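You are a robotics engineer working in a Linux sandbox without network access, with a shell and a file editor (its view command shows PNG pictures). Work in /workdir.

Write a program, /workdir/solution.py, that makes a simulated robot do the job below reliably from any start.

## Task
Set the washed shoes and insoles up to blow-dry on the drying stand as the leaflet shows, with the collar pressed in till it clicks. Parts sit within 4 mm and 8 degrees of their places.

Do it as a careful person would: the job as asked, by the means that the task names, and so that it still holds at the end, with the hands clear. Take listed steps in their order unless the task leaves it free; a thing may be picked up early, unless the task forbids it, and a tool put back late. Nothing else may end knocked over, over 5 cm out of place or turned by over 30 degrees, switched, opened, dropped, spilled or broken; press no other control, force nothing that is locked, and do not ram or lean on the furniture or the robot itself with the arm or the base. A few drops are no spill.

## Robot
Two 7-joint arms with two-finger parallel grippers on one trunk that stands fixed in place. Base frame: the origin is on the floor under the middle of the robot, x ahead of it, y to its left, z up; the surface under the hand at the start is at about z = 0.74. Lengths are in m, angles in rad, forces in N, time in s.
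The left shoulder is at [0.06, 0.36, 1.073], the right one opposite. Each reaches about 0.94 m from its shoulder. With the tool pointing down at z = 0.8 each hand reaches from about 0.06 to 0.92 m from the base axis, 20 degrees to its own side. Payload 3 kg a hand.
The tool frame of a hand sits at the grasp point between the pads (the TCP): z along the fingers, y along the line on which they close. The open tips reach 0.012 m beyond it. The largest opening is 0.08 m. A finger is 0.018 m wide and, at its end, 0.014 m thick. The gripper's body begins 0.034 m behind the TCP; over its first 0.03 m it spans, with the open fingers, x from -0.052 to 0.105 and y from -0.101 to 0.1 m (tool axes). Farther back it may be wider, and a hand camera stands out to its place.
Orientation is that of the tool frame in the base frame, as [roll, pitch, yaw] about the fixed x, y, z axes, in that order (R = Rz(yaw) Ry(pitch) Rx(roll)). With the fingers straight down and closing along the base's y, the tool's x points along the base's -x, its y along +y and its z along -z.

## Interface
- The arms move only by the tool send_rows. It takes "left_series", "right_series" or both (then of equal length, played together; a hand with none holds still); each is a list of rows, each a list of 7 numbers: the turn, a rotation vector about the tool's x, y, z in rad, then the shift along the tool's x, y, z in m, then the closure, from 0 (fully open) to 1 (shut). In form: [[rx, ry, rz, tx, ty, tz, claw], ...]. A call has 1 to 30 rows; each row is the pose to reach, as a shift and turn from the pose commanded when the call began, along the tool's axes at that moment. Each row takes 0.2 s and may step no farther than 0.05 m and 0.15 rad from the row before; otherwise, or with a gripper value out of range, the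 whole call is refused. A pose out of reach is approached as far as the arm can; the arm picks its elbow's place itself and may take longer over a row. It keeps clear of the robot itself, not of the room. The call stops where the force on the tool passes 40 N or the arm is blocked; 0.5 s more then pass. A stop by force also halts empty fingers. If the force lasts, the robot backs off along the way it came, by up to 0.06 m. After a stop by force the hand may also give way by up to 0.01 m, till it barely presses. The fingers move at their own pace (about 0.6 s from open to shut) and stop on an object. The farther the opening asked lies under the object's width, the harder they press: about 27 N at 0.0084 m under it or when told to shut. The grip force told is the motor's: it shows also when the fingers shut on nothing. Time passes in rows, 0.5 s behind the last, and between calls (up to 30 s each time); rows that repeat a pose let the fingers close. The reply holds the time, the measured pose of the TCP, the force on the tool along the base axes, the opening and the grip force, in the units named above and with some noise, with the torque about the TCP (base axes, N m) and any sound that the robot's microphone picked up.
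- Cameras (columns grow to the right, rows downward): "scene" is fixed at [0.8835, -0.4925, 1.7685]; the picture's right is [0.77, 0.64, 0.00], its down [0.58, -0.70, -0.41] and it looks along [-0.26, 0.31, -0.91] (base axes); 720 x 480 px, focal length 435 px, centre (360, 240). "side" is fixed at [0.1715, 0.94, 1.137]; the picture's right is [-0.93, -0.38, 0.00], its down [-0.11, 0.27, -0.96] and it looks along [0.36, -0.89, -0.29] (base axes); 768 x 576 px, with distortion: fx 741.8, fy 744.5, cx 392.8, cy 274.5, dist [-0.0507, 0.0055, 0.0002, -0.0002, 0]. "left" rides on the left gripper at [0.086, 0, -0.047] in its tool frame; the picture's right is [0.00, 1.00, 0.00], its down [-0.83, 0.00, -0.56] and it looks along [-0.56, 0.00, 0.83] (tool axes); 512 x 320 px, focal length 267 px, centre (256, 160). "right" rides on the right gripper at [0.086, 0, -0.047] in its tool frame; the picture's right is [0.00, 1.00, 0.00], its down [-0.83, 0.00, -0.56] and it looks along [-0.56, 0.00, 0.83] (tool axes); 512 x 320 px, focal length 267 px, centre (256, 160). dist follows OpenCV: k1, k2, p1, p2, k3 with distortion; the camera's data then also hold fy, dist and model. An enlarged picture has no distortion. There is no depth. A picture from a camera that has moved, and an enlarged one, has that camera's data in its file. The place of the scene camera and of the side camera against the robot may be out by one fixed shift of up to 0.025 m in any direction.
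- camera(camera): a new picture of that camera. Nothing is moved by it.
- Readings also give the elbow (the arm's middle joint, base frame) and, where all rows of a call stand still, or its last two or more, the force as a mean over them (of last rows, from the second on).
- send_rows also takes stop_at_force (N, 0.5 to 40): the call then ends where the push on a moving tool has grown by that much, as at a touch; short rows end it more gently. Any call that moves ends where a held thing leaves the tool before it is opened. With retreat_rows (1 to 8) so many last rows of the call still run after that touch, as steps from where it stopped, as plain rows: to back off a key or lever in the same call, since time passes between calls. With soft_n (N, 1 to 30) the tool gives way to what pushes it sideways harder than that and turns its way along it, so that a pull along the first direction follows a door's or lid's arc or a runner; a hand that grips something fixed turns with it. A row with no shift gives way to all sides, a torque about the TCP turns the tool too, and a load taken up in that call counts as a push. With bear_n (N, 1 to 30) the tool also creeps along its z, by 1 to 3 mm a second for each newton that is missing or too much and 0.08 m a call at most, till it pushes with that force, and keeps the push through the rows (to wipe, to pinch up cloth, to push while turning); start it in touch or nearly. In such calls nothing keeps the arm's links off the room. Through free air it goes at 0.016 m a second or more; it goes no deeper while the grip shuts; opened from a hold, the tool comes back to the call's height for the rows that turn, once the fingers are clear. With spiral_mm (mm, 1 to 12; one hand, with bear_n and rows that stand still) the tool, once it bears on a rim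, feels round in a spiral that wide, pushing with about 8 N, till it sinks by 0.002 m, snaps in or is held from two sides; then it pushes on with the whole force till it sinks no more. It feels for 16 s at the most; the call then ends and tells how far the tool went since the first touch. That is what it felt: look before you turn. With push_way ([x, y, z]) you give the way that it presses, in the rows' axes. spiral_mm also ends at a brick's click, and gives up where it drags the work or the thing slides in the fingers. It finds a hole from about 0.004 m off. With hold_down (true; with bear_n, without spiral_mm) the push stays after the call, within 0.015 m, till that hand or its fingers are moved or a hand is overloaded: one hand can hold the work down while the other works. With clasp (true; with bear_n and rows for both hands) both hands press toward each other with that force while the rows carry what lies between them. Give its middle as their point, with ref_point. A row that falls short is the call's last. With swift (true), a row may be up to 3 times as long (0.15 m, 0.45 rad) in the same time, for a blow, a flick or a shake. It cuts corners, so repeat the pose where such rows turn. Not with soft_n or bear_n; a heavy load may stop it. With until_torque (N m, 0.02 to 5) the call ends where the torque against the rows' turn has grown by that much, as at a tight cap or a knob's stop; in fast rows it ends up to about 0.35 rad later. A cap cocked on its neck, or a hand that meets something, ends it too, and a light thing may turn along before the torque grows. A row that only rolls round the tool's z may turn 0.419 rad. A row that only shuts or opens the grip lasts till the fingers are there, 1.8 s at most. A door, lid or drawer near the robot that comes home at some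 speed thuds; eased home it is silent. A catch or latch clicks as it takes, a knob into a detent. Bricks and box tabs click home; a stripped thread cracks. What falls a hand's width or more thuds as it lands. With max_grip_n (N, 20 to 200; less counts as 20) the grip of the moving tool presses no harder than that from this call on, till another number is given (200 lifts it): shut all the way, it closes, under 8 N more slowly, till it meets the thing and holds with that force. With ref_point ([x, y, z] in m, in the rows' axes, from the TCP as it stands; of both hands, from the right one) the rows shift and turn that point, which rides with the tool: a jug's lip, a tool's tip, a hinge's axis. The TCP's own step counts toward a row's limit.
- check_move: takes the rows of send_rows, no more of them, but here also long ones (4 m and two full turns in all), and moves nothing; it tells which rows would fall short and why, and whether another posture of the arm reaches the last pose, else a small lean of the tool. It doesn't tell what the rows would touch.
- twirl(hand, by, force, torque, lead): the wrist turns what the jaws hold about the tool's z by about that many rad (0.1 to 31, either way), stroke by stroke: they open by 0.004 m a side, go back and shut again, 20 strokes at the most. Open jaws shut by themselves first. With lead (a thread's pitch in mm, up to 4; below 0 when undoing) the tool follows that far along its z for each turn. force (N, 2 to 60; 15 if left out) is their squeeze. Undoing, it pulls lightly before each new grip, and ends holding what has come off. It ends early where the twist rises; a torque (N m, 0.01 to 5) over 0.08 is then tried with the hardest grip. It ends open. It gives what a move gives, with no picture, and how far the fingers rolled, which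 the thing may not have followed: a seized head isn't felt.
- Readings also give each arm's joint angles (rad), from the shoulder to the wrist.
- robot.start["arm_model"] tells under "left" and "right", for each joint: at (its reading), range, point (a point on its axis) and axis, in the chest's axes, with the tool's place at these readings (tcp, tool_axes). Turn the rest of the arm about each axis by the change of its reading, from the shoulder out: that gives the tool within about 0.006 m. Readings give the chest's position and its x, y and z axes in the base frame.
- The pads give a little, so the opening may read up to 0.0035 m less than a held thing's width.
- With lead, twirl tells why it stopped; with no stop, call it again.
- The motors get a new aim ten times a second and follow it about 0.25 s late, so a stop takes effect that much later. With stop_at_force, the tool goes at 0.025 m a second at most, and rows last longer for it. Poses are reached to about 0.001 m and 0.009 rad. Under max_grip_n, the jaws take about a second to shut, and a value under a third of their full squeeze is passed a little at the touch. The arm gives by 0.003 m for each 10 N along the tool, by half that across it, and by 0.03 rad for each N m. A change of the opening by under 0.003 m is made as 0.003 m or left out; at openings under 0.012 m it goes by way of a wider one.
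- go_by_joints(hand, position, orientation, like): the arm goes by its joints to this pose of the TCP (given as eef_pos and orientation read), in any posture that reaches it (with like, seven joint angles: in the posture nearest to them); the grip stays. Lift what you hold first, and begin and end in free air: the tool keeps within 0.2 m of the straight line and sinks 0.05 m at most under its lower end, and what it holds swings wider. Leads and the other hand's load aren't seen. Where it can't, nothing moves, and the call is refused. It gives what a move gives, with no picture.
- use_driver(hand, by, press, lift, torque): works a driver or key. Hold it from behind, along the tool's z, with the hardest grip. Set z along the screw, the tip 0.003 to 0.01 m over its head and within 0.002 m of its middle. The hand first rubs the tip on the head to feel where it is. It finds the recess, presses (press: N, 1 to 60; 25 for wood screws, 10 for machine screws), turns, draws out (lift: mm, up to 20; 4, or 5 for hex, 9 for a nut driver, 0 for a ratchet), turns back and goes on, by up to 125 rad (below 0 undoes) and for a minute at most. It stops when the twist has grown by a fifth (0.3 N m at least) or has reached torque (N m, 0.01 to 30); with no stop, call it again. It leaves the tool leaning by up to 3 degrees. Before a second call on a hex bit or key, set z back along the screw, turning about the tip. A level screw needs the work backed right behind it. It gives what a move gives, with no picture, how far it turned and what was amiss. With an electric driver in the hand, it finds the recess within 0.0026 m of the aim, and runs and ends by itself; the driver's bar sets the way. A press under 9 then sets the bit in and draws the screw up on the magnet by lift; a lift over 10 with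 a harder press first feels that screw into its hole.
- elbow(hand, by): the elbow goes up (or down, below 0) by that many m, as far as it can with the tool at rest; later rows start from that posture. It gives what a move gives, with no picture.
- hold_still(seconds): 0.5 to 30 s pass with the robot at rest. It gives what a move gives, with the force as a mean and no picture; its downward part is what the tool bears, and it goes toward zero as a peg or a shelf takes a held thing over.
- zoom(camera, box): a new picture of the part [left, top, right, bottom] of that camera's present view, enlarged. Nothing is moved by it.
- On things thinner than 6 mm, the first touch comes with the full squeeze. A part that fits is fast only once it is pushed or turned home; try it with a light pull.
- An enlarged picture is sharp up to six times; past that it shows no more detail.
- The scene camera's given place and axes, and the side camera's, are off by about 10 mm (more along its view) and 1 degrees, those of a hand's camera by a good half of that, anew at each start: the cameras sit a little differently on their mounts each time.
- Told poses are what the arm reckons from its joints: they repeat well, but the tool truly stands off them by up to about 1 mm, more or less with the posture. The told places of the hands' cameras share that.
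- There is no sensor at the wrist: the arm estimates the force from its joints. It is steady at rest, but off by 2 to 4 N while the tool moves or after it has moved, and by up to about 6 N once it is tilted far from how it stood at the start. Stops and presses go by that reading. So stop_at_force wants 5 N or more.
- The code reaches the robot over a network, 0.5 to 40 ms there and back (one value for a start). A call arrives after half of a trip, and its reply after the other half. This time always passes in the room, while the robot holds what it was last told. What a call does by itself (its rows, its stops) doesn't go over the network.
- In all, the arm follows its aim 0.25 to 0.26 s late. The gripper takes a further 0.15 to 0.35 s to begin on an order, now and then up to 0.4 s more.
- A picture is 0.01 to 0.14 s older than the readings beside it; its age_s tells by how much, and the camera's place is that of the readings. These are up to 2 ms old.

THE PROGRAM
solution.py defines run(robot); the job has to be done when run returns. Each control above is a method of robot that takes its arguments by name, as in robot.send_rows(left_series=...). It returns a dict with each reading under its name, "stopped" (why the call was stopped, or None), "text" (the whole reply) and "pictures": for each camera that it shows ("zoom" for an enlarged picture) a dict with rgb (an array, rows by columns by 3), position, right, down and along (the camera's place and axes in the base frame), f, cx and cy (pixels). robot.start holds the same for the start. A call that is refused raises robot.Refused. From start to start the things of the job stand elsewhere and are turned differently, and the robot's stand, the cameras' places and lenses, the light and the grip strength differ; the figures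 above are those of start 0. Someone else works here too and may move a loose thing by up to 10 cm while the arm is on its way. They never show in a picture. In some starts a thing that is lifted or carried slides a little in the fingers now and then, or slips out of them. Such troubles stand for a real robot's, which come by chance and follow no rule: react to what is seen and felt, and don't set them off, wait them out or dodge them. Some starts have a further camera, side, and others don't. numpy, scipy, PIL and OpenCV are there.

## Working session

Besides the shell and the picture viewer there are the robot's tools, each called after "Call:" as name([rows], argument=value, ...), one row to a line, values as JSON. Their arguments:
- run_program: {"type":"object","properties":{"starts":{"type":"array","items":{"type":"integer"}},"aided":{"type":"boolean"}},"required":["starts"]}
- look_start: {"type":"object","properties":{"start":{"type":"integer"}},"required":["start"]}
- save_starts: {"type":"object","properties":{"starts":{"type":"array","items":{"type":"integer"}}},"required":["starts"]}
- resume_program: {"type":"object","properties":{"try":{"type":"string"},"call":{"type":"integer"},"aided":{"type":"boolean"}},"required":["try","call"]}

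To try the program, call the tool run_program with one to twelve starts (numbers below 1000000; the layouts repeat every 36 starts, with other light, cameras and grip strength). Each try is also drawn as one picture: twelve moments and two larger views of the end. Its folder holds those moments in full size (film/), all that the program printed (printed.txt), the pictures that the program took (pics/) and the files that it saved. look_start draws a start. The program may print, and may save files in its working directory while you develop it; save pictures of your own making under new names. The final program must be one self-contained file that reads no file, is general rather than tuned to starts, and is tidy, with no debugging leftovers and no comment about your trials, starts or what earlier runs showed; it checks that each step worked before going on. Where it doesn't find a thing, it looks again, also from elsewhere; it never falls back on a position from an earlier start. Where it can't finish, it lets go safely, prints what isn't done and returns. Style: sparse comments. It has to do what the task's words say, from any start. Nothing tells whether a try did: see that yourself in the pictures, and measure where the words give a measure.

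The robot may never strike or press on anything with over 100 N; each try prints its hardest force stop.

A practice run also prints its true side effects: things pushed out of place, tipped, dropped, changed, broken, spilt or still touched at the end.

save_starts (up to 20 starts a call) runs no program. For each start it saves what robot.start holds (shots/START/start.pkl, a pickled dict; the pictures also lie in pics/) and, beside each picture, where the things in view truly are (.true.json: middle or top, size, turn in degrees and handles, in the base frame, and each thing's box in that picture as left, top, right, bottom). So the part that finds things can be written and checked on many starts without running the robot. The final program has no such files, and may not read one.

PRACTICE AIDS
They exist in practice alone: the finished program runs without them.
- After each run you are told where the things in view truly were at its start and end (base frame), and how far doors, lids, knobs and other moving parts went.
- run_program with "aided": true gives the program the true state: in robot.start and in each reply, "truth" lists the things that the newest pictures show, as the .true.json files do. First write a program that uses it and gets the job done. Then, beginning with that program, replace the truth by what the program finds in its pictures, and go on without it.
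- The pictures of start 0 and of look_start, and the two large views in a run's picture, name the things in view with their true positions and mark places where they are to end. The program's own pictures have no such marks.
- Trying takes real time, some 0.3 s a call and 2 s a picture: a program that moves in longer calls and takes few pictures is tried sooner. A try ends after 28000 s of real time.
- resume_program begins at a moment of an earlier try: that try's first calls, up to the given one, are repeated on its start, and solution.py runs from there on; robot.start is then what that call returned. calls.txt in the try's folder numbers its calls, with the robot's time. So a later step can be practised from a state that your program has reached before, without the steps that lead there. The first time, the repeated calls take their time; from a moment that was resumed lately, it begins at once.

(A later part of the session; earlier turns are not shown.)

```bash
cd /workdir && cat src/g_job.py
```

```text
# ---------------------------------------------------------------- knowing where things are

ALLOWED = (4, 8)
ROUGHLY = (7, 14)
NEAR = (14, 25)
LEANS = np.array([shift(z=5) @ turn(x=lean) @ shift(z=-5) for lean in (-5, 0, 5)])
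FINGERTIPS = np.array([spin @ turn(y=tilt) @ shift(-10 * (tilt > 0), 0, 12) @ DOWN @ turn(z=flip)
                       for spin in SPINS[::2] for tilt in (0, 25, 45) for flip in (0, 90, 180, 270)])
ASKEW = np.array([shift(z=rise) @ spin @ turn(y=12) @ inv(spin) for rise in (6, 13, 20) for spin in SPINS[::3]])
NUDGES = np.array([(0, 0), (0, 5), (0, -5), (5, 0), (-5, 0), (7, 7), (7, -7), (-7, 7), (-7, -7)])


class Scene:
    """The arms, the things on the table and the ways to keep track of them.

    built_in holds the seats of the parts that later ones cover; they are known by the stand's place.
    lost holds the things that were last forgotten, as a hint where to look for them.
    hunches holds the sightings that fell a little short, with their scores.
    """

    def __init__(self, robot):
        self.sounds = []
        self.arms = {side: Arm(robot, side, self.sounds) for side in SIDES}
        self.table, self.things, self.built_in = Table(), [], {}
        self.setbacks, self.aim, self.lost, self.hunches = [], None, [], []
        for side, arm in self.arms.items():
            arm.partner = self.arms[other_side(side)]

    def all(self, kind):
        return [thing for thing in self.things if thing.kind is kind]

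    def others(self, *things):
        return [other for other in self.things if other not in things]

    def held(self):
        return [arm.held for arm in self.arms.values() if arm.held]

    def missing(self):
        return [kind for kind in KINDS if len(self.all(kind)) < kind.count]

    def forget(self, thing):
        self.things.remove(thing)
        self.lost = [thing, *self.lost[:3]]

    def headroom(self):
        """The height up to which there may be things that aren't known."""
        return max(({LEAFLET: 265, DRYER: 190}.get(kind, 80) for kind in self.missing()), default=0)

    def room(self, *without):
        return Room(self.others(*without), self.table, self.headroom(), self.setbacks)

    def present(self, *without):
        """The room with the arms where they are now."""
        hands = {side: (arm.T, arm.gap) for side, arm in self.arms.items()}
        return Room(self.others(*without), self.table, self.headroom(), self.setbacks, hands)

    @property
    def stand(self):
        return self.all(STAND)[0]

    def sitter(self, seat, leeway):
        """The thing that rests within the leeway (mm, degrees) of the seat, if any."""
        home = self.stand.T @ seat.local @ seat.sag
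        for thing in self.others(*self.held()):
            if thing.kind is seat.kind and np.less(seat.kind.misfit(thing.T, home), leeway).all():
                return thing

    def trapped(self, thing):
        """Whether this is a shoe into which a spout reaches."""
        return thing.kind is SHOE and any(
            length(apply(inv(thing.T), spout.middle) - (88, 0, 70)) < 35 for spout in self.all(SPOUT))

    def go(self, arm, T):
        """Takes the hand to T in stretches, shorter ones near the wall, and sets the elbow right between them."""
        arm.untangle()
        room = self.present(arm.held)
        poses = room.route(arm, T)
        while True:
            elbows = posture(arm.side, np.array([arm.T, *poses[:10]]))[2]
            stretch = int(np.clip((elbows[:, 1].min() - self.table.right - 110) / 18, 3, 10))
            if abs(arm.joints[2]) > 0.035 * stretch and room.gap(arm.side, arm.T, arm.gap, arm.load) > 16:
                arm.assume(arm.T)
            if not poses:
                return
            stretch = 3 if abs(arm.joints[2]) > 0.5 else stretch
            arm.follow(poses[:stretch])
            poses = poses[stretch:]

    def go_look(self, arm, T):
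        """Takes an empty hand as far towards a viewpoint as it gets."""
        arm.opening = WIDE
        try:
            self.go(arm, T)
        except Slip:
            raise
        except Mishap as mishap:
            log('LOOK', mishap)
            self.setbacks.append((arm.side, T))
            self.back_off(arm)

    def back_off(self, arm):
        """Draws an empty hand gently out of whatever it is in."""
        if not arm.held and self.present().gap(arm.side, arm.T, WIDE) < 12:
            back = arm.T @ shift(z=-50)
            arm.play(between(arm.T, back if back[2, 3] > arm.T[2, 3] else shift(z=20) @ back, 12, 6), stop_at_force=15)

    def park(self, arm):
        if apart(arm.T, PARK[arm.side])[0] > 20:
            self.go(arm, PARK[arm.side])

    def use(self, side):
        self.park(self.arms[side].partner)
        return self.arms[side]

    def views(self, side, spots, distance, headings=(None,)):
        """Pictures of those spots that the hand can get a look at."""
        arm, views = self.use(side), []
        for spot, heading in itertools.product(spots, headings):
            T = self.room().viewpoint(side, np.array(spot, float), distance, heading)[1]
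            if T is not None:
                self.go_look(arm, T)
                views.append(arm.picture())
        return views

    def overview(self, side, offset=0):
        sign = 1 if side == 'left' else -1
        spots = [(x + offset, sign * (y + offset), 0) for x, y in ((470, 130), (820, 130), (820, 400), (470, 400))]
        return self.views(side, spots, 430)

    def glances(self, spot, distance=300):
        """Pictures of the spot from three sides, by the empty hand that gets there best."""
        options = []
        for side in SIDES:
            cost, T = self.room().viewpoint(side, spot, distance)
            if T is not None and not self.arms[side].held:
                options.append((cost + length(T[:3, 3] - self.arms[side].T[:3, 3]) / 300, side, heading_of(T @ DOWN)))
        if not options:
            return []
        _, side, yaw = min(options)
        return self.views(side, [spot], distance, yaw + np.array([-65, 0, 65]))

    def survey(self):
        """Measures the table, finds the things and sets the hands' cameras right."""
        views, arms = [], list(self.arms.values())
        for arm in arms:
            own = self.overview(arm.side)
            arm.white = white_of(own)
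            locate_fingers(arm, own)
            if arm.side == 'left':
                self.table.measure(own)
            views += own
        self.find(views, (LEAFLET, STAND))
        if self.all(STAND):
            calibrate(arms, [self.stand], views, (8, 6, 4, 3, 2))
        self.find(views)
        self.seek(views, False, (LEAFLET, STAND, DRYER))
        for side, headings in (('right', (-50, 20, 90)), ('left', (-90, -20, 50))):
            views += self.views(side, [self.stand.middle], 330, headings)
        calibrate(arms, [self.stand], views, (6, 4, 3))
        for arm in arms:
            locate_fingers(arm, views)
        calibrate(arms, self.things, views, (6, 4, 2.5, 1.5, 1.5))
        self.find(views)
        for thing in self.all(SPOUT) + self.all(JOINER):
            kind, clues = thing.kind, Clues(views, self.others(thing), self.table)
            own, *reverse = (clues.refine(Thing(kind, thing.T @ T))[0] for T in (np.eye(4), *kind.reversals))
            log('ends', round(own, 2), np.round(reverse, 2))
            if own < kind.needs + 0.08 or any(own < score + 0.18 for score in reverse):
                self.inspect(thing)
        self.seek(views, False)

    def sightings(self, clues, kind, fallen):
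        """The best guesses at one more thing of the kind, with their scores."""
        found = [clues.search(kind)] if fallen or kind is not INSOLE else []
        for rack in self.all(RACK) if kind is INSOLE else ():
            found += clues.racked(rack, [y for y in (-20, 20) if all(
                length(apply(rack.T, (0, y, 41)) - insole.middle) > 15 for insole in self.all(INSOLE))])
        if kind is DRYER:
            found.append(clues.search(kind, rests=[IN_HOLDER.local @ IN_HOLDER.sag]))
            found += [clues.choose(kind, holder.T @ IN_HOLDER.local @ SPINS) for holder in self.all(HOLDER)]
        if kind is HOLDER:
            found += [clues.choose(kind, shift(*dryer.T[:2, 3]) @ SPINS) for dryer in self.all(DRYER)]
        found += [clues.refine(Thing(kind, t.T), t.spread is LOOSE) for t in self.lost if t.kind is kind]
        if fallen and kind.candidates:
            if self.all(STAND):
                seats = np.array([self.stand.T @ seat.local @ seat.sag for seat in SEATS if seat.kind is kind])
                found += [clues.refine(Thing(kind, T @ alike)) for T in seats for alike in kind.alike]
                for score, thing in (clues.refine(Thing(kind, T @ askew), True) for T in seats for askew in ASKEW):
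                    found.append((max(score, kind.needs * (score > 0.8)), thing))
            score, thing = clues.search(kind, True)
            found.append((score - 0.15, thing))
        return found

    def find(self, views, kinds=KINDS, fallen=False):
        """Adds the missing things that the views show, and tries again if the new ones may have hidden others."""
        clues, count = Clues(views, self.others(*self.held()), self.table), len(self.things)
        for kind in kinds:
            misses = 0
            while kind in self.missing() and misses < 2:
                score, thing = max(self.sightings(clues, kind, fallen), key=first, default=(0, None))
                log('find', kind.name, round(score, 2), thing and six(thing.T))
                if score < kind.needs:
                    misses += 1
                    self.hunches += [(score, thing)] * int(score > kind.needs - 0.3)
                else:
                    self.things.append(thing)
                    clues.add(thing)
        if len(self.things) > count and set(kinds) & set(self.missing()):
            self.find(views, kinds, fallen)

    def follow_hunches(self, kinds, fallen):
        """Takes a close look at up to three spots where something that is missing seemed to be."""
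        spots = []
        for _, thing in sorted(self.hunches, key=first, reverse=True):
            if thing.kind in set(kinds) & set(self.missing()) and len(spots) < 3:
                if all(length(thing.middle - spot) > 60 for spot in spots):
                    spots.append(thing.middle)
                    log('HUNCH', thing.kind.name, thing.middle.round())
                    self.find(self.glances(thing.middle, 150 + thing.mesh.radius), [thing.kind], fallen)
        self.hunches = []

    def seek(self, views, fallen=True, kinds=KINDS):
        """Looks over the whole table, and again from other places, as long as one of these kinds is missing."""
        for offset in (-40, 50, 0, None):
            self.follow_hunches(kinds, fallen)
            wanted = [kind for kind in self.missing() if kind in kinds]
            if not wanted:
                return
            if offset is None:
                raise Stuck(f'the {wanted[0].name} cannot be found')
            for side in SIDES:
                if not self.arms[side].held:
                    views = views[-10:] + self.overview(side, offset)
            self.find(views, fallen=fallen or not offset)

    def track(self, thing, views, spread=None):
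        """Fits the thing anew, with whatever is seated on it, and returns the share of its outline that is found."""
        riders = {self.sitter(seat, NEAR) for seat in SEATS} - {None} if thing.kind is STAND else ()
        before, level, others = thing.T, thing.level, self.others(thing)
        if spread is None:
            spread = SLIDING if thing.spread is LOOSE and len(views) < 2 else thing.spread
        starts = [before, *level @ LEANS] if thing.on_edge else before @ thing.kind.alike
        found = best_fit(thing, views, others, starts, spread)
        if found < 0.88 and spread[1] and not thing.on_edge:
            starts = [shift(*level[:2, :2] @ nudge) @ thing.T for nudge in NUDGES]
            found = best_fit(thing, views, others, starts, spread, enough=0.88)
        tell_ends(thing, views, others)
        for rider in riders:
            rider.T = thing.T @ inv(before) @ rider.T
        return found

    def update(self, views):
        """Corrects the things that the views show well and forgets those that are gone.

        Only its handle tells how the dryer is turned. An insole's top edge alone would let it lean out of its slot.
        """
        def shows(view, thing):
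            points = apply(inv(thing.T), view.outline(thing, self.others(thing))[0])
            return (length(view.T[:3, 3] - thing.middle) < 520
                    and view.project(apply(thing.T, thing.kind.marks[0]))[1].mean() > 0.6
                    and len(points[points[:, 0] > 70] if thing.kind is DRYER else points) > 25)

        for thing in self.others(*self.held(), *self.all(LEAFLET), *self.built_in):
            good = [view for view in views if shows(view, thing)]
            if len(good) < 2 or thing.on_edge and self.track(thing, good, SLOTTED) > 0.6:
                continue
            if self.track(thing, good) < 0.42:
                self.forget(thing)

    def inspect(self, thing):
        """Finds the thing anew in close pictures."""
        views = self.glances(thing.middle, 150 + thing.mesh.radius)
        self.forget(thing)
        self.find(views, [thing.kind], True)

    def review(self, spot):
        """Takes a fresh look around the spot and finds whatever is no longer where it was."""
        if not self.missing():
            self.built_in = {thing: seat for thing, seat in self.built_in.items() if self.sitter(COVERS[seat], NEAR)}
        views = self.glances(spot)
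        self.update(views)
        if self.missing():
            known = list(self.things)
            self.find(views, fallen=True)
            self.seek(views)
            for thing in self.others(*known):
                self.inspect(thing)
            for thing, seat in self.built_in.items() if self.all(STAND) else ():
                thing.T = self.stand.T @ seat.local


# ---------------------------------------------------------------- the job

def slides(tool, grip, drops, tilts, sides):
    """Poses to which a held thing may have slid and turned between the pads, the likeliest first."""
    down = -tool[2, :3] * (1, 0, 1)
    aside = np.cross(down, (0, 1, 0))
    tries = itertools.product((0, 7, 14, 21, -7, 29)[:drops], (0, -9, 9, -18, 18, -28, 28, -38, 38)[:tilts],
                              (0, -9, 9)[:sides])
    return [tool @ shift(*(drop * down + x * aside)) @ turn(y=tilt) @ inv(grip)
            for drop, tilt, x in sorted(tries, key=np.linalg.norm)]


class Placing:
    """One attempt to carry the held thing to where and to leave it there.

    short is how far that pose lies above the seat, depth how far the thing is then sunk in, and slack how far from
    that pose it counts as arrived.
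< truncated lines 311-677 >
...ound, arm.grip, arm.seen = better, arm.grip @ inv(arm.seen) @ seen, seen
                log('ADOPT')
            arm.unsure |= found < 0.66 or max(apart(arm.seen, arm.grasp.T)) > 7 or abs(arm.gap - arm.width) > 2
        thing.T = arm.T @ inv(arm.grip)
        return found

    def call_helper(self, arm):
        """Brings the other hand to where it sees the held thing from the side; False if that fails."""
        helper, thing, room = arm.partner, arm.held, self.present()
        rim = apply(inv(arm.grip), thing.mesh.hull[::len(thing.mesh.hull) // 40 + 1])

        def rate(T):
            eye = apply(inv(arm.T) @ T, CAMERA[:3, 3])
            hidden = hand_mesh(round(arm.gap)).hides(eye, rim).mean()
            crowded = max(110 - room.to_other_arm(helper.side, T, WIDE, bulk(helper.side, T)), 0)
            return 40 * hidden + 30 * (1 - abs(unit(eye)[1])) ** 2 + (crowded / 25) ** 2

        T = room.viewpoint(helper.side, thing.middle - 15 * UP, 340, slopes=(20, 32, 44), rate=rate)[1]
        if T is not None:
            self.go_look(helper, T)
        return T is not None and apart(helper.T, T)[0] < 80

    def look_across(self, arm, view):
        """Measures with the other hand's camera how the held thing has slid; returns the share that is found."""
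        found, grip = self.fit_held(arm, view, slides(arm.T, arm.grip, 6, 9, 3), (9, 1, 9, 0, 0.2, 0))
        grip = grip @ shift(y=(inv(grip) @ arm.grip)[1, 3])
        log('across', arm.held.kind.name, round(found, 2), six(inv(grip) @ arm.grip), truth_of(arm.held))
        if found > 0.6 and max(apart(inv(grip), inv(arm.grip))) > 1.2:
            arm.grip = arm.seen = grip
            arm.held.T = arm.T @ inv(grip)
        return found

    def hand_over(self, giver, where, twin, grasp):
        """Brings the held thing to where the other hand can take it with that grasp, and passes it on."""
        thing, taker = giver.held, giver.partner
        self.aim = giver.side, where
        self.lift(giver)
        self.go(giver, where)
        self.check_grip(giver)
        self.aim, taker.opening = (taker.side, thing.T @ twin @ grasp.T), grasp.opening
        self.go(taker, thing.T @ twin @ grasp.T @ shift(z=-STANDOFF))
        self.check_grip(giver)
        if giver.unsure:
            giver.strange = self.look_across(giver, taker.picture(thing, 35)) < 0.55
        self.grip(taker, thing, thing.T @ twin @ grasp.T, grasp)
        giver.held = None
        giver.open(giver.grasp.opening)
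        giver.line(giver.T @ shift(z=-STANDOFF), 12)
        self.park(giver)

    def lift(self, arm):
        if arm.held.mesh.lowest(arm.held.T) < 70:
            arm.line(shift(z=35) @ arm.T, 8)

    def put(self, arm, stop, where, opening):
        if stop.seat in SEATS:
            self.tries[stop.seat] += 1
        placing = Placing(self, arm, stop, where)
        placing.carry()
        placing.release(opening)

    def carry(self, thing, source, stop, side, g):
        """Works on one carry of a plan; False if it has to be planned anew, as it does after a handover."""
        passing, taking = isinstance(source, Handover), (source, side, g)
        if passing:
            pick, meeting, twin = source.choice(side, g)
            taking = source.source, 1 - side, pick
        arm = self.use(SIDES[taking[1]])
        if not arm.held:
            where, opening = taking[0].choice(*taking[1:])
            if not self.take(arm, thing, where, stop.holds[taking[2]], opening):
                return False
        if passing:
            self.hand_over(arm, meeting, twin, stop.holds[g])
        else:
            self.put(arm, stop, *stop.choice(side, g))
        return not passing

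    def idle(self, thing):
        """Whether this is a part that is neither seated nor in the rack."""
        seated = any(self.sitter(seat, NEAR) is thing for seat in SEATS)
        return bool(thing.kind.candidates) and not (seated or thing.on_edge or self.trapped(thing))

    def loose(self, thing):
        return self.idle(thing) and not (thing.kind is DRYER and thing.T[2, 2] > 0.9)

    def move_aside(self, thing):
        """Lays the thing down on a free spot some way off, as it lies if it is loose; False if there is no way."""
        kind, room = thing.kind, self.room(thing)
        levels = [shift(*-apply(T, thing.mesh.centre)[:2], -thing.mesh.lowest(T)) @ T
                  for T in ([thing.T] if self.loose(thing) else kind.rests)]
        poses = np.array([shift(*spot) @ spin @ level for spot in self.free_spots(thing, room) for spin in SPINS
                          for level in levels if length(spot - thing.middle[:2]) > 110])
        for _ in range(5 if len(poses) else 0):
            cost, carries = self.plan(thing, Stop(kind, poses, abs(poses[:, 1, 3]) / 30))
            log('ASIDE', kind.name, thing.middle.round(), round(cost, 1), len(carries))
            if cost > 90:
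                break
            if self.carry(thing, *carries[0]) and len(carries) == 1:
                return True
        return False

    def make_room(self, thing, goal):
        """Moves aside the thing, a loose part next to it or one that is in the arm's way; False if none can be."""
        cloud = apply(thing.T, thing.mesh.cloud[::5])
        gaps = {t: cdist(cloud, apply(t.T, t.mesh.cloud[::5])).min() for t in self.things if self.idle(t)}
        for other in sorted(gaps, key=gaps.get):
            if gaps[other] < 45 and self.loose(other) or self.plan(thing, goal, other)[1]:
                if self.move_aside(other):
                    return True
        return False

    def drags(self, thing):
        """The clear ways to move a thing towards open space with the shut fingers, the best first.

        Each gives the hand, its pose, the shift, and whether it bears on the top rather than pushes from behind.
        """
        whole, room, cloud = self.room(), self.room(thing), apply(thing.T, thing.mesh.cloud)
        top = cloud[(cloud[:, 2] - 0.4 * length((cloud - thing.middle)[:, :2])).argmax()]
        points = cloud[cloud[:, 2] > cloud[:, 2].min() + 3][::3] + UP

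        def promise(way):
            gaps = np.array([room.distances(points + share * way, 45) for share in (0, 0.1, 0.25, 0.5, 0.75, 1)])
            blocked = (gaps < 3).mean(1)
            reach = min(length((top + way - shoulder)[:2]) for shoulder in SHOULDER.values())
            return gaps[-1].mean() - 250 * (blocked.max() - blocked[0]) - abs(reach - 560) / 6 + RANDOM.normal()

        def clear(room, side, poses):
            return all(np.isfinite(strain(side, T)) and room.gap(side, T, 0) > 2.5 for T in poses)

        ways = np.array([far * spin[:3, 0] for spin in SPINS for far in (45, 90, 135)])
        scores = np.array([promise(way) for way in ways])
        ways = [ways[k] for k in np.argsort(-scores)[:10] if scores[k] > scores.max() - 12]
        for on_top, way in itertools.product((False, True) if top[2] > 12 else (True,), ways):
            behind = thing.middle + unit(way) * (dot(cloud - thing.middle, unit(way)).min() - 25)
            poses = shift(*(top + 7 * UP if on_top else (*behind[:2], max(top[2] - 25, 7)))) @ FINGERTIPS
            costs = np.array([strain(side, poses) + room.doubt(side, poses) + 6 * poses[:, 2, 2] for side in SIDES])
            for hand, k in sorted(np.argwhere(np.isfinite(costs)).tolist(), key=lambda at: costs[tuple(at)]):
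                down = [shift(z=z) @ poses[k] for z in (0, 15, 30, 50)]
                along = [shift(*share * way) @ down[0] for share in (0.25, 0.5, 0.75, 1)] + [shift(*way) @ down[-1]]
                if clear(whole, SIDES[hand], down) and clear(room, SIDES[hand], along):
                    yield SIDES[hand], poses[k], way, on_top

    def drag(self, thing):
        for side, T, way, on_top in itertools.islice(self.drags(thing), 1):
            arm = self.use(side)
            log('DRAG', side, thing.middle.round(), way.round(), on_top, six(T @ DOWN))
            self.aim, arm.opening = (side, T), 0
            self.go(arm, shift(z=50) @ T)
            if arm.feel(shift(z=-15 * on_top) @ T, 6) == on_top:
                T = shift(z=-2 * on_top) @ arm.T
                arm.play([T, T, *between(T, shift(*way) @ T, 5, 3)], stop_at_force=18)
                log('  dragged', (arm.T - T)[:3, 3], arm.force, arm.gap)
                thing.T = shift(*(arm.T - T)[:2, 3]) @ thing.T
            arm.line(shift(z=50) @ arm.T)

    def nudge(self, seat):
        """Pushes a spout that has swung aside back into line with the shut fingers; False if there is no room."""
        spout, home, options = self.sitter(seat, ROUGHLY), self.stand.T @ seat.local @ seat.sag, []
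        aside = np.sign(apply(inv(home), spout.middle)[1])
        for side, roll, flip in itertools.product(SIDES, span(20, 10), (90, 270)):
            T = home @ shift(-22, 0, 46) @ turn(x=roll) @ shift(0, 20 * aside, 5) @ DOWN @ turn(z=flip)
            start = shift(*(14 * aside * home[:3, 1])) @ T
            cost = strain(side, T) + self.room(spout).toll(side, T, 0, 0) + self.room().toll(side, start, 0, 0)
            options.append((cost + (roll / 15) ** 2, side, T, start))
        cost, side, T, start = min(options, key=first)
        log('NUDGE', side, round(cost, 1), six(inv(home) @ spout.T), six(inv(home) @ T @ DOWN))
        if np.isinf(cost) or self.held():
            return False
        arm = self.use(side)
        self.aim, arm.opening = (side, T), 0
        self.go(arm, start @ shift(z=-STANDOFF))
        if not arm.feel(start, 6):
            arm.feel(T, 6, 2)
            arm.line(start, 4)
        arm.line(start @ shift(z=-STANDOFF))
        self.review(spout.middle)
        log('nudged', six(inv(home) @ spout.T))
        return True

    def bring(self, seats):
        """Takes one step towards filling one of the seats."""
        kind = seats[0].kind
        for arm in self.arms.values():
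            if arm.held and arm.held.kind is not kind:
                self.give_up(arm)
        for seat, cover in COVERS.items():
            if cover.kind is kind and self.sitter(seat, ROUGHLY):
                self.built_in[self.sitter(seat, ROUGHLY)] = seat
        settled = [self.sitter(seat, ROUGHLY) for seat in SEATS if seat.kind is kind and seat not in seats]
        things = self.held() or [thing for thing in self.all(kind) if thing not in settled]
        things.sort(key=lambda thing: abs(thing.middle[1]))
        seats = [seat for seat in seats if not (self.held() and self.sitter(seat, NEAR))] or seats
        seat = max(seats, key=lambda seat: (self.stand.T @ seat.local)[0, 3])
        for thing in list(things):
            spot = apply(inv(self.stand.T), thing.middle)
            if (abs(spot[:2]) < (170, 115)).all():
                things, seat = [thing], min(seats, key=lambda seat: length(seat.local[:3, 3] - spot))
        cost, carries, thing = min([(*self.plan(thing, self.goal(seat)), thing) for thing in things], key=first)
        log('plan', kind.name, round(cost, 1), len(carries), carries and type(carries[0][0]).__name__)
        if cost > 50 and self.sitter(seat, 1.5 * seat.leeway if carries else ROUGHLY):
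            self.tries[seat] += 1 if kind is SPOUT and self.nudge(seat) else 4
            return
        strange = self.failures > 1 and any(arm.held and arm.strange for arm in self.arms.values())
        if strange or not carries or self.failures % 5 == 4:
            for arm in self.arms.values():
                if arm.held:
                    self.give_up(arm)
            if (carries or not self.make_room(thing, self.goal(seat))) and self.loose(thing):
                self.drag(thing)
            raise Mishap(f'there is no way to bring the {kind.name} to its place', thing)
        self.carry(thing, *carries[0])

    def recover(self, mishap):
        """Backs away and takes stock."""
        thing = mishap.thing
        if self.aim and not isinstance(mishap, Slip):
            self.setbacks.append(self.aim)
        spot = (thing.middle if thing else self.aim[1][:3, 3]) * (1, 1, 0)
        for arm in self.arms.values():
            self.back_off(arm)
            arm.unsure = True
        if thing in self.others(*self.held()):
            self.forget(thing)
        if self.missing() or not self.held() or isinstance(mishap, Jam):
            self.review(spot)

    def work(self):
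        self.survey()
        trouble, shaken, checked = None, False, False
        for _ in range(120):
            try:
                if trouble or self.missing():
                    mishap, trouble, shaken = trouble or Mishap('something is missing'), None, True
                    self.recover(mishap)
                elif shaken and not self.held():
                    shaken = False
                    self.review(self.stand.middle)
                elif self.next_seats():
                    checked = False
                    self.bring(self.next_seats())
                    self.failures = 0
                elif not checked:
                    self.review(self.all(DRYER)[0].middle)
                    self.review(self.stand.middle)
                    checked = True
                else:
                    return
            except Mishap as mishap:
                log('MISHAP', mishap)
                trouble, self.failures = mishap, self.failures + 1
                if self.failures > 16:
                    raise Stuck(str(mishap)) from mishap

    def set_down(self, arm):
        """Lowers the held thing as it is, on a free spot if there is one, and lets go."""
        thing = arm.held
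        for spot in self.free_spots(thing, self.room(thing)):
            with contextlib.suppress(Mishap):
                if arm.held:
                    self.lift(arm)
                    self.go(arm, shift(*(spot - thing.middle[:2]), 60 - thing.mesh.lowest(thing.T)) @ arm.T)
                break
        for _ in range(4):
            if not arm.held or arm.feel(shift(z=-100) @ arm.T, 7):
                break
        arm.held = None
        arm.open(arm.gap + 14)
        self.back_off(arm)

    def give_up(self, arm):
        thing = arm.held
        self.set_down(arm)
        raise Mishap(f'the {thing.kind.name} had to be set down', thing)

    def finish(self):
        """Gets the hands empty and clear, and tells what isn't done."""
        for arm in sorted(self.arms.values(), key=lambda arm: arm.T[2, 3]):
            with contextlib.suppress(Mishap, arm.robot.Refused):
                if arm.held:
                    self.set_down(arm)
                self.park(arm)
        undone = [seat.kind.name for seat in SEATS
                  if not (self.all(STAND) and self.sitter(seat, ALLOWED) and (self.clicked or seat.kind is not COLLAR))]
        print('Not in place: ' + ', '.join(undone) if undone else 'All parts are in place.')


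def run(robot):
    job = Job(robot)
    try:
        job.work()
    except (Mishap, Stuck, robot.Refused) as reason:
        print(f'Cannot go on: {reason}')
    job.finish()
```

```bash
cd /workdir && sed -n 305,690p src/g_job.py
```

```text
class Placing:
    """One attempt to carry the held thing to where and to leave it there.

    short is how far that pose lies above the seat, depth how far the thing is then sunk in, and slack how far from
    that pose it counts as arrived.
    watched tells whether the other hand has a view from the side; it is None until that hand is called.
    """

    def __init__(self, job, arm, stop, where):
        self.job, self.arm, self.thing, self.seat, self.base = job, arm, arm.held, stop.seat, stop.base
        self.local, self.watched = inv(self.frame) @ where, None
        self.short = max(self.local[2, 3] - stop.seat.local[2, 3], 0) if stop.seat else 0
        self.depth = stop.seat.depth - self.short if stop.seat else 0
        self.way = where[:3, 2] if self.depth else UP
        self.slack = 4 if self.thing.kind is COLLAR else 6 if self.depth else 9

    @property
    def frame(self):
        return self.base.T if self.base else np.eye(4)

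    def above(self, height):
        return shift(*(height * self.way)) @ self.frame @ self.local @ self.arm.grip

    @property
    def left(self):
        return dot(self.arm.T[:3, 3] - self.above(0)[:3, 3], self.way)

    @property
    def on_rim(self):
        return self.left > self.depth - 4 > 0

    def check_room(self):
        arm, T = self.arm, self.above(0)
        if self.job.room(self.thing).gap(arm.side, T, arm.gap) < -2 or np.isinf(strain(arm.side, T, 719)):
            raise Mishap(f'the {self.thing.kind.name} has turned too far in the fingers')

    def check_base(self):
        """Corrects the base's place as far as the hand's camera shows it."""
        base = self.base
        if base:
            view = self.arm.picture()
            shown = len(view.outline(base, self.job.others(base))[0])
            if shown > 80 and self.job.track(base, [view], (2, 2, 0, 0, 0, 0.006)) < 0.45:
                raise Mishap(f'the {base.kind.name} is not where it was', base)

    def side_view(self):
        """The other hand's picture. An insole is free along its slot, so the slot is measured in it as well."""
        view = self.arm.partner.picture(self.thing, 35)
        if self.thing.kind is INSOLE and self.base:
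            self.job.track(self.base, [view], (2, 0, 0, 0, 0, 0))
        return view

    def measure(self):
        """Measures the grip; what neither camera makes out between the fingers is taken no farther."""
        arm, found = self.arm, self.job.check_grip(self.arm)
        if arm.unsure and self.watched is None:
            self.watched = self.job.call_helper(arm)
        arm.strange = (self.job.look_across(arm, self.side_view()) if self.watched else found) < 0.55
        if arm.strange and found < 0.66:
            raise Mishap(f'the {self.thing.kind.name} cannot be made out between the fingers')
        self.check_room()

    def bear(self, force, **options):
        self.arm.play([self.arm.T] * 8, bear_n=force, push_way=(-self.way @ self.arm.T[:3, :3]).tolist(), **options)

    def rise(self, by):
        self.arm.line(shift(*(by * self.way)) @ self.arm.T, 8)

    def aim(self, height):
        self.check_base()
        self.measure()
        if self.arm.feel(self.above(height), 12):
            raise Jam(f'the {self.thing.kind.name} met something on its way down')
        self.arm.settle(self.above(height))

    def lower(self):
        """Feels its way down, slowest at the rim, and gives way to the sides where it sticks; True if it arrives."""
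        if not (self.on_rim and self.arm.feel(self.above(self.depth - 4), 6, 1)):
            self.arm.feel(self.above(0 if self.short > 1 else -3), 7)
        log('touch: left', round(self.left, 1))
        if self.left > 3:
            self.measure()
        before = np.inf
        while self.depth and self.slack - 1 < self.left < before - 2:
            before = self.left
            self.bear(9, soft_n=5)
            log('bear: left', round(self.left, 1), 'off', six(inv(self.above(self.left)) @ self.arm.T))
        return abs(self.left) < self.slack

    def realign(self):
        """Lines the thing up anew as the other hand sees it, but does not pull out what has entered and may cling."""
        if self.on_rim:
            self.rise(4)
        self.arm.unsure = True
        self.check_base()
        self.measure()
        self.arm.feel(self.above(self.left), 15)
        return self.lower()

    def feel_round(self):
        """Searches for the opening in a spiral and goes on down from where it is found."""
        if not self.on_rim or self.thing.kind is INSOLE:
            return False
        self.bear(9, spiral_mm=3)
        log('spiral: left', round(self.left, 1), 'off', six(inv(self.above(self.left)) @ self.arm.T))
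        self.local[:2, 3] = (inv(self.frame) @ self.thing.T)[:2, 3]
        return abs(self.left) < self.slack or not self.on_rim and self.lower()

    def sink(self):
        """An insole that went in leaning may jump when let go, so it is straightened and lowered if there is room."""
        arm, home, room = self.arm, self.frame @ self.seat.local, self.job.room(self.thing)
        lean = np.degrees(np.arcsin((inv(home) @ self.thing.T)[2, 1]))
        for rise, angle in itertools.product((0, 2, 4), np.linspace(np.copysign(5.5, lean), lean, 4)):
            T = home @ shift(z=10 + rise) @ turn(x=angle) @ shift(z=-10) @ arm.grip
            if np.isfinite(strain(arm.side, T)) and room.gap(arm.side, T, arm.gap) > 0:
                log('SINK', rise, angle)
                arm.feel(T, 9)
                return

    def swivel(self):
        """Turns the dryer round where it stands in the collar, if there is room for the hand and the handle."""
        arm, home, room = self.arm, self.frame @ self.local, self.job.room(self.thing)
        head, yaw = arm.load[apply(inv(home) @ arm.T, arm.load)[:, 2] > 60], heading_of(inv(home) @ self.thing.T)
        for start in (yaw, yaw - np.copysign(360, yaw)):
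            poses = [home @ turn(z=a) @ shift(z=2) @ arm.grip for a in np.linspace(start, 0, 2 + int(abs(start) / 12))]
            if all(np.isfinite(strain(arm.side, T)) and room.gap(arm.side, T, arm.gap, head) > 4 for T in poses):
                for T in poses:
                    if arm.feel(T, 14):
                        break
                    log('  swivel', round(heading_of(inv(home) @ self.thing.T)), arm.force, arm.joints[2], arm.gap)
                return

    def carry(self):
        arm, thing, depth, trapped = self.arm, self.thing, self.depth, self.job.trapped(self.thing)
        self.job.aim = arm.side, self.above(0)
        if self.seat is SEATS[-1] and apart(thing.T, self.frame @ self.local)[0] < 6:
            self.swivel()
        there = trapped or np.less(apart(thing.T, self.frame @ self.local), NEAR).all() and self.left < 4
        if there:
            arm.settle(shift(z=2) @ arm.T)
            heights = [2]
        else:
            self.check_room()
            self.job.lift(arm)
            self.job.go(arm, self.above(depth + 35))
            heights = [depth + 12, depth + (12 if thing.kind is INSOLE else 5)]
        try:
            for height in heights:
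                self.aim(height)
            if not (self.lower() or depth and (self.realign() or self.feel_round())):
                raise Jam(f'the {thing.kind.name} does not go down into its place')
        except Mishap:
            if arm.held and (trapped or there and thing.kind is SPOUT):
                log('LEFT ON')
                return self.job.setbacks.append(self.job.aim)
            if arm.held and self.left < depth + 20:
                self.rise(depth + 20 - self.left)
            raise

    def release(self, opening):
        """Presses the thing home, lets go and looks at how it sits.

        The dryer is let go by degrees: if it tips over with a jolt, it can lever the collar out.
        """
        arm, thing, seat = self.arm, self.thing, self.seat
        if seat and seat.push > 7:
            self.bear(seat.push)
        if seat in SEATS[-2:] and not self.job.clicked:
            self.bear(30)
        if self.short > 1:
            self.sink()
        log('put: left', round(self.left, 1))
        arm.held = None
        thing.T = self.frame @ (seat.local @ turn(z=heading_of(self.local)) @ seat.sag if seat else self.local)
        for step in arm.gap + np.array([-3.5, 2.5, 12] if thing.kind is DRYER and seat else [12]):
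            arm.open(min(opening, step))
        arm.line(arm.T @ shift(z=-STANDOFF), 12)
        self.check_base()
        self.job.watch(thing, [arm.picture(thing), self.side_view()] if self.watched else [arm.picture(thing)])


class Job(Scene):
    def __init__(self, robot):
        super().__init__(robot)
        self.tries, self.done, self.failures = dict.fromkeys(SEATS, 0), set(), 0

    @property
    def clicked(self):
        """The collar snaps as its catch takes and pops if it comes free."""
        return self.sounds[-1:] == ['snap']

    def filled(self, seat):
        """Whether the seat holds its thing. What was found right once is allowed a wider error of measurement."""
        if seat.kind is COLLAR:
            return self.clicked and bool(self.sitter(seat, ROUGHLY))
        if self.sitter(seat, seat.leeway * (1.3 if seat in self.done else 1)):
            self.done.add(seat)
            return True
        self.done.discard(seat)
        return False

    def next_seats(self):
        """The open seats of the first unfinished step, or of a held thing's step if it has something to go on.

        After several tries a rough fit has to do.
        """
        steps = [[seat for seat in seats
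                  if not (self.filled(seat) or self.tries[seat] > 3 and self.sitter(seat, ROUGHLY))] for seats in STEPS]
        for before, seats in zip([[], *STEPS], steps):
            if seats and seats[0].kind in [thing.kind for thing in self.held()]:
                if all(self.sitter(seat, ROUGHLY) for seat in before + STEPS[0] * (seats[0].kind is SPOUT)):
                    return seats
        return next(filter(None, steps), [])

    def free_spots(self, thing, room):
        """Up to four places in the middle of the table that have room for the thing."""
        spots, chosen = itertools.product(range(420, 700, 45), range(-360, 361, 45)), []
        for spot in sorted(spots, key=lambda s: abs(s[0] - 540) + abs(s[1])):
            if len(chosen) < 4 and all(length(np.subtract(spot, other)) > 120 for other in chosen):
                if room.to_things([(*spot, 15)], 200) > thing.mesh.radius + 25:
                    chosen.append(spot)
        return chosen

    def stations(self, thing, room):
        """Places where the thing can be put down to be taken anew."""
        kind, stops = thing.kind, []
        if kind is INSOLE:
            rack = self.all(RACK)[0]
            return [Stop(kind, [rack.T @ seat.local @ twin], 0, seat, rack) for seat in IN_RACK for twin in RACK.twins
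                    if room.to_things(apply(rack.T @ seat.local, [(0, 0, 35)])) > 10]
        yaws = (0,) if kind.round else range(0, 360 // len(kind.twins), 30)
        for spot, yaw, rest in itertools.product(self.free_spots(thing, room), yaws, kind.rests):
            T = turn(z=yaw) @ rest
            stops.append(Stop(kind, [shift(*(spot - apply(T, thing.mesh.centre)[:2])) @ T]))
        if kind is DRYER:
            sockets = [(self.all(HOLDER)[0], IN_HOLDER)] + [(self.stand, IN_COLLAR)] * self.clicked
            stops += [Stop(kind, [base.T @ seat.local @ spin], 0, seat, base)
                      for base, seat in sockets for spin in SPINS]
        return stops

    def goal(self, seat):
        home = self.stand.T @ seat.local
        if seat.kind is not INSOLE:
            return Stop(seat.kind, [home], seat=seat, base=self.stand)
        leans = span(21, 3)
        sunk = np.minimum(20, 2.1 / np.tan(np.radians(abs(leans) + 0.01)))
        return Stop(INSOLE, [home @ shift(z=20 - d / 2) @ turn(x=a) @ shift(z=-d / 2) for a, d in zip(leans, sunk)],
                    (leans / 5) ** 2 + 2 * (sunk < 19), seat, self.stand)

    def plan(self, thing, goal, *without):
        """The cost and the carries: direct if that is easy, else by way of a station or of the other hand.

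        A spout that is on is only turned in place: if it were pulled off, its joiner would come along.
        A shoe under it can only be slid.
        """
        kind, room, source, own = thing.kind, self.room(thing, *without), Stop(thing.kind, [thing.T]), []
        if thing.on_edge:
            leans = span(21, 3)
            poses = [thing.level @ shift(z=10) @ turn(x=lean) @ shift(z=-10) for lean in leans]
            source = Stop(kind, poses, (leans / 3) ** 2, actual=thing.T)
        for arm in self.arms.values():
            if arm.held:
                source, own = InHand(arm), [Grasp(arm.grip, arm.grasp.width, 8, 0, arm.grasp.spare)]
        trapped = self.trapped(thing)
        best = cheapest(room, (UNDER_SPOUT if trapped else kind.holds()) + own, [source, goal], np.inf)
        if trapped or kind is SPOUT and goal.seat and self.sitter(goal.seat, NEAR if best[1] else ROUGHLY):
            return best
        for enough, spare, start in ((28, False, source), (50, True, source), (50, True, Handover(kind, source))):
            if best[0] > enough:
                stops = [start, goal, *self.stations(thing, room)]
                best = min(best, cheapest(room, kind.holds(spare) + own, stops, best[0]), key=first)
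        return best

    def watch(self, thing, views):
        """Fits the thing to a close picture of one hand or of both, and raises Mishap if it isn't there."""
        spread, least = None, 0.5 if self.failures > 1 else 0.64
        if thing.on_edge:
            spread, least = (4 * (len(views) > 1), 2, 0, 0.08, 0, 0.02), 0.3
        if self.track(thing, views, spread) < least:
            raise Mishap(f'the {thing.kind.name} is not where it was', thing)

    def take(self, arm, thing, where, grasp, opening):
        """Grips the thing as if it lay at where; False if it has moved so far that a new plan is needed."""
        def frame():
            return thing.level if thing.on_edge else thing.T

        seen_as, T = inv(frame()) @ where, where @ grasp.T
        self.aim, arm.opening = (arm.side, T), opening
        self.go(arm, T @ shift(z=-STANDOFF))
        for look in range(6):
            self.watch(thing, [arm.picture(thing)])
            before, T = T, frame() @ seen_as @ grasp.T
            if np.greater(apart(T, where @ grasp.T), (8, 8)).any():
                return False
            arm.line(T @ shift(z=-45 if look else -55))
            if look and np.less(apart(T, before), (2.5, 3)).all():
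                break
        racked = thing.on_edge and self.rack_of(thing)
        self.grip(arm, thing, T, grasp)
        if racked:
            self.ease(arm, racked)
        return True

    def rack_of(self, insole):
        return next((rack for rack in self.all(RACK) if length(rack.middle - insole.middle) < 50), None)

    def ease(self, arm, rack):
        """An insole that leans outward jams in the rack, so it is set upright, which draws the rack a little nearer."""
        insole = arm.held
        lean = np.degrees(np.arcsin(insole.T[2, 1]))
        way = -np.sign(lean) * insole.level[:3, 1]
        if abs(lean) > 7 and dot(way, insole.middle - rack.middle) > 0:
            angle = min(abs(lean) - 4, 10)
            pull = shift(*3.5 * angle * way)
            upright = insole.T @ shift(z=10) @ turn(x=-np.sign(lean) * angle) @ shift(z=-10)
            for thing in [rack] + [other for other in self.others(insole) if other.on_edge and self.rack_of(other)]:
                thing.T = pull @ thing.T
            log('EASE', lean, pull[:3, 3])
            arm.line(pull @ upright @ arm.grip, 3)

    def grip(self, arm, thing, T, grasp):
        """Goes in along the fingers to T, shuts them and checks the hold."""
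        opening, upright = arm.opening, thing.T[2, 2] > 0.9999 and thing.kind is not INSOLE
        arm.settle(T @ shift(z=-45))
        stopped = arm.feel(T, 9)
        if apply(T, hand_corners(opening))[:, 2].min() < 2.5:
            stopped = stopped or arm.feel(shift(z=-4) @ T, 6)
            arm.settle(shift(z=0.7) @ arm.T if stopped else T)
        if apart(arm.T, T)[0] > 3.5:
            raise Mishap(f'the hand met something on its way to the {thing.kind.name}', thing)
        grip = grasp.T @ shift(z=(inv(T) @ arm.T)[2, 3])
        arm.open(0)
        arm.held, arm.grasp, arm.grip, arm.seen, arm.width = thing, grasp, grip, None, arm.gap
        arm.unsure, arm.strange = thing.kind is INSOLE, False
        if not arm.grips(grasp) or abs(arm.gap - grasp.width) > 6 or self.check_grip(arm) < 0.3:
            arm.held = None
            arm.open(opening)
            raise Mishap(f'the {thing.kind.name} is not well between the fingers', thing)
        if upright:
            arm.unsure |= max(apart(arm.grip, grip)) > 4
            arm.grip, thing.T = grip, arm.T @ inv(grip)

    def fit_held(self, arm, view, starts, spread):
        """The share of the held thing's outline that is found from the best of these starts, and the grip there."""
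        thing, others = arm.held, self.others(arm.held)
        found = best_fit(thing, [view], others, starts, spread, arm.T, 0.9)
        if thing.kind is DRYER and found < 0.9:
            found = best_fit(thing, [view], others, thing.T @ DRYER.alike, spread, arm.T)
        grip, thing.T = inv(thing.T) @ arm.T, arm.T @ inv(arm.grip)
        return found, grip

    def check_grip(self, arm):
        """Measures how the held thing sits in the fingers and returns the share of its outline that is found.

        After the first time only a clear slide counts.
        """
        thing = arm.held
        if thing.kind is DRYER and arm.grasp.close:
            arm.unsure = True
            return 1
        view, edge_on = arm.picture(thing), thing.kind is INSOLE and arm.grasp.width < 6
        if arm.seen is None or edge_on:
            spread = (0, 1, 0, 0, 0, 0) if edge_on else (2, 1, 2, 0.01, 0.06, 0.01)
            found, arm.grip = self.fit_held(arm, view, [arm.T @ inv(arm.grip)], spread)
            arm.seen = arm.grip
        else:
            thing.T = arm.T @ inv(arm.seen)
            found = fit(thing, [view], self.others(thing), (1,), np.zeros(6), arm.T)
            better, seen = self.fit_held(arm, view, slides(arm.T, arm.seen, 4, 5, 1), (2, 1, 2, 0.04, 0.06, 0.02))
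            log('regrip', round(found, 2), round(better, 2), six(inv(seen) @ arm.seen))
            if better > found + 0.07 and (arm.unsure or np.greater(apart(inv(seen), inv(arm.seen)), (2, 3)).any()):
                found, arm.grip, arm.seen = better, arm.grip @ inv(arm.seen) @ seen, seen
                log('ADOPT')
            arm.unsure |= found < 0.66 or max(apart(arm.seen, arm.grasp.T)) > 7 or abs(arm.gap - arm.width) > 2
        thing.T = arm.T @ inv(arm.grip)
        return found

    def call_helper(self, arm):
        """Brings the other hand to where it sees the held thing from the side; False if that fails."""
        helper, thing, room = arm.partner, arm.held, self.present()
        rim = apply(inv(arm.grip), thing.mesh.hull[::len(thing.mesh.hull) // 40 + 1])

        def rate(T):
            eye = apply(inv(arm.T) @ T, CAMERA[:3, 3])
            hidden = hand_mesh(round(arm.gap)).hides(eye, rim).mean()
```

```bash
cd /workdir && ls runs/092_start360/pics | grep png | tr '\n' ' ' | cut -c1-4000; echo; cat tmp/m.py; sed -n 395,472p runs/092_start360/calls.txt | awk '{printf "%s:%s:%s ", $1,$2,$4}'
```

```text
000_left.png 000_right.png 000_scene.png 000_side.png 013_left.png 017_left.png 019_left.png 023_left.png 033_right.png 037_right.png 040_right.png 045_right.png 053_right.png 055_right.png 060_right.png 069_left.png 074_left.png 077_left.png 089_right.png 091_right.png 099_right.png 106_right.png 107_right.png 113_right.png 114_right.png 123_right.png 124_right.png 134_left.png 136_left.png 144_left.png 151_left.png 152_left.png 158_zoom.png 164_left.png 165_left.png 166_zoom.png 175_left.png 176_left.png 177_zoom.png 185_left.png 188_left.png 195_left.png 201_left.png 202_left.png 208_zoom.png 214_left.png 215_left.png 216_zoom.png 225_left.png 226_left.png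 227_zoom.png 236_left.png 238_left.png 246_left.png 252_left.png 253_left.png 260_zoom.png 265_left.png 266_left.png 267_zoom.png 277_left.png 278_left.png 279_zoom.png 288_zoom.png 290_zoom.png 297_zoom.png 303_right.png 304_zoom.png 309_right.png 310_zoom.png 320_right.png 321_zoom.png 325_zoom.png 327_zoom.png 334_zoom.png 338_right.png 339_zoom.png 344_right.png 345_zoom.png 349_zoom.png 354_right.png 355_zoom.png 358_zoom.png 360_zoom.png 367_zoom.png 373_right.png 374_zoom.png 379_right.png 380_zoom.png 391_right.png 392_zoom.png 397_zoom.png 399_zoom.png 406_zoom.png 412_right.png 413_zoom.png 418_right.png 419_zoom.png 429_right.png 430_zoom.png 433_zoom.png 436_zoom.png 443_zoom.png 449_right.png 450_zoom.png 452_right.png 453_zoom.png 460_right.png 461_zoom.png 467_zoom.png 469_zoom.png 476_zoom.png 485_right.png 486_zoom.png 491_right.png 492_zoom.png 502_right.png 503_zoom.png 509_zoom.png 511_right.png 524_left.png 531_left.png 542_left.png 543_left.png 548_left.png 549_left.png 562_left.png 563_left.png 567_left.png 570_left.png 572_left.png 576_left.png 578_left.png 580_left.png 583_left.png 590_right.png 593_right.png 596_right.png 600_right.png 609_left.png 612_left.png 614_left.png 618_left.png 624_right.png 627_right.png 630_right.png 634_right.png 638_left.png 642_left.png 644_left.png 648_left.png 655_right.png 659_right.png 662_right.png 667_right.png 

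import sys,glob,cv2,numpy as np,os
run=sys.argv[1]; a,b=int(sys.argv[2]),int(sys.argv[3]); step=int(sys.argv[4]) if len(sys.argv)>4 else 1
fs=[f for f in sorted(glob.glob(f'/workdir/runs/{run}/pics/*.png'),key=lambda f:int(os.path.basename(f).split('_')[0])) if a<=int(os.path.basename(f).split('_')[0])<=b][::step][:20]
ims=[]
for f in fs:
    im=cv2.convertScaleAbs(cv2.resize(cv2.imread(f),(384,240)),alpha=1.3); cv2.putText(im,os.path.basename(f)[:-4],(5,20),0,0.6,(0,0,255),2); ims.append(im)
while len(ims)%4: ims.append(0*ims[0])
cv2.imwrite('/workdir/tmp/h1.png',np.vstack([np.hstack(ims[k:k+4]) for k in range(0,len(ims),4)]))
395:533.2:send_rows 396:534.1:send_rows 397:537.0:send_rows 398:538.5:send_rows 399:538.5:zoom 400:540.1:send_rows 401:543.2:send_rows 402:545.7:send_rows 403:548.2:send_rows 404:549.5:send_rows 405:549.6:camera 406:549.6:zoom 407:551.4:send_rows 408:551.4:camera 409:551.4:zoom 410:552.4:send_rows 411:554.7:send_rows 412:556.6:send_rows 413:558.1:send_rows 414:560.2:send_rows 415:560.2:camera 416:560.2:zoom 417:564.1:send_rows 418:566.2:send_rows 419:568.1:send_rows 420:569.3:go_by_joints 421:570.0:send_rows 422:570.0:zoom 423:571.0:send_rows 424:571.0:zoom 425:571.7:send_rows 426:572.6:send_rows 427:573.5:send_rows 428:574.5:send_rows 429:577.4:send_rows 430:579.4:send_rows 431:579.4:zoom 432:580.9:send_rows 433:583.3:send_rows 434:585.2:send_rows 435:587.5:send_rows 436:588.9:go_by_joints 437:591.0:send_rows 438:592.5:go_by_joints 439:592.5:camera 440:592.6:zoom 441:594.3:send_rows 442:595.2:send_rows 443:596.1:send_rows 444:597.0:send_rows 445:597.1:camera 446:597.1:zoom 447:598.1:send_rows 448:599.0:send_rows 449:599.9:send_rows 450:600.8:send_rows 451:603.1:send_rows 452:604.2:send_rows 453:606.3:send_rows 454:608.0:send_rows 455:610.1:send_rows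 456:610.1:camera 457:610.2:zoom 458:625.9:send_rows 459:628.2:send_rows 460:629.6:go_by_joints 461:631.5:send_rows 462:631.5:zoom 463:632.8:send_rows 464:632.8:camera 465:633.8:send_rows 466:634.7:send_rows 467:635.6:send_rows 468:636.5:send_rows 469:639.5:send_rows 470:641.6:send_rows 471:643.2:send_rows 472:645.1:send_rows 
```

```bash
cd /workdir && python3 tmp/m.py 092_start360 465 600
```

```text
(no output)
```

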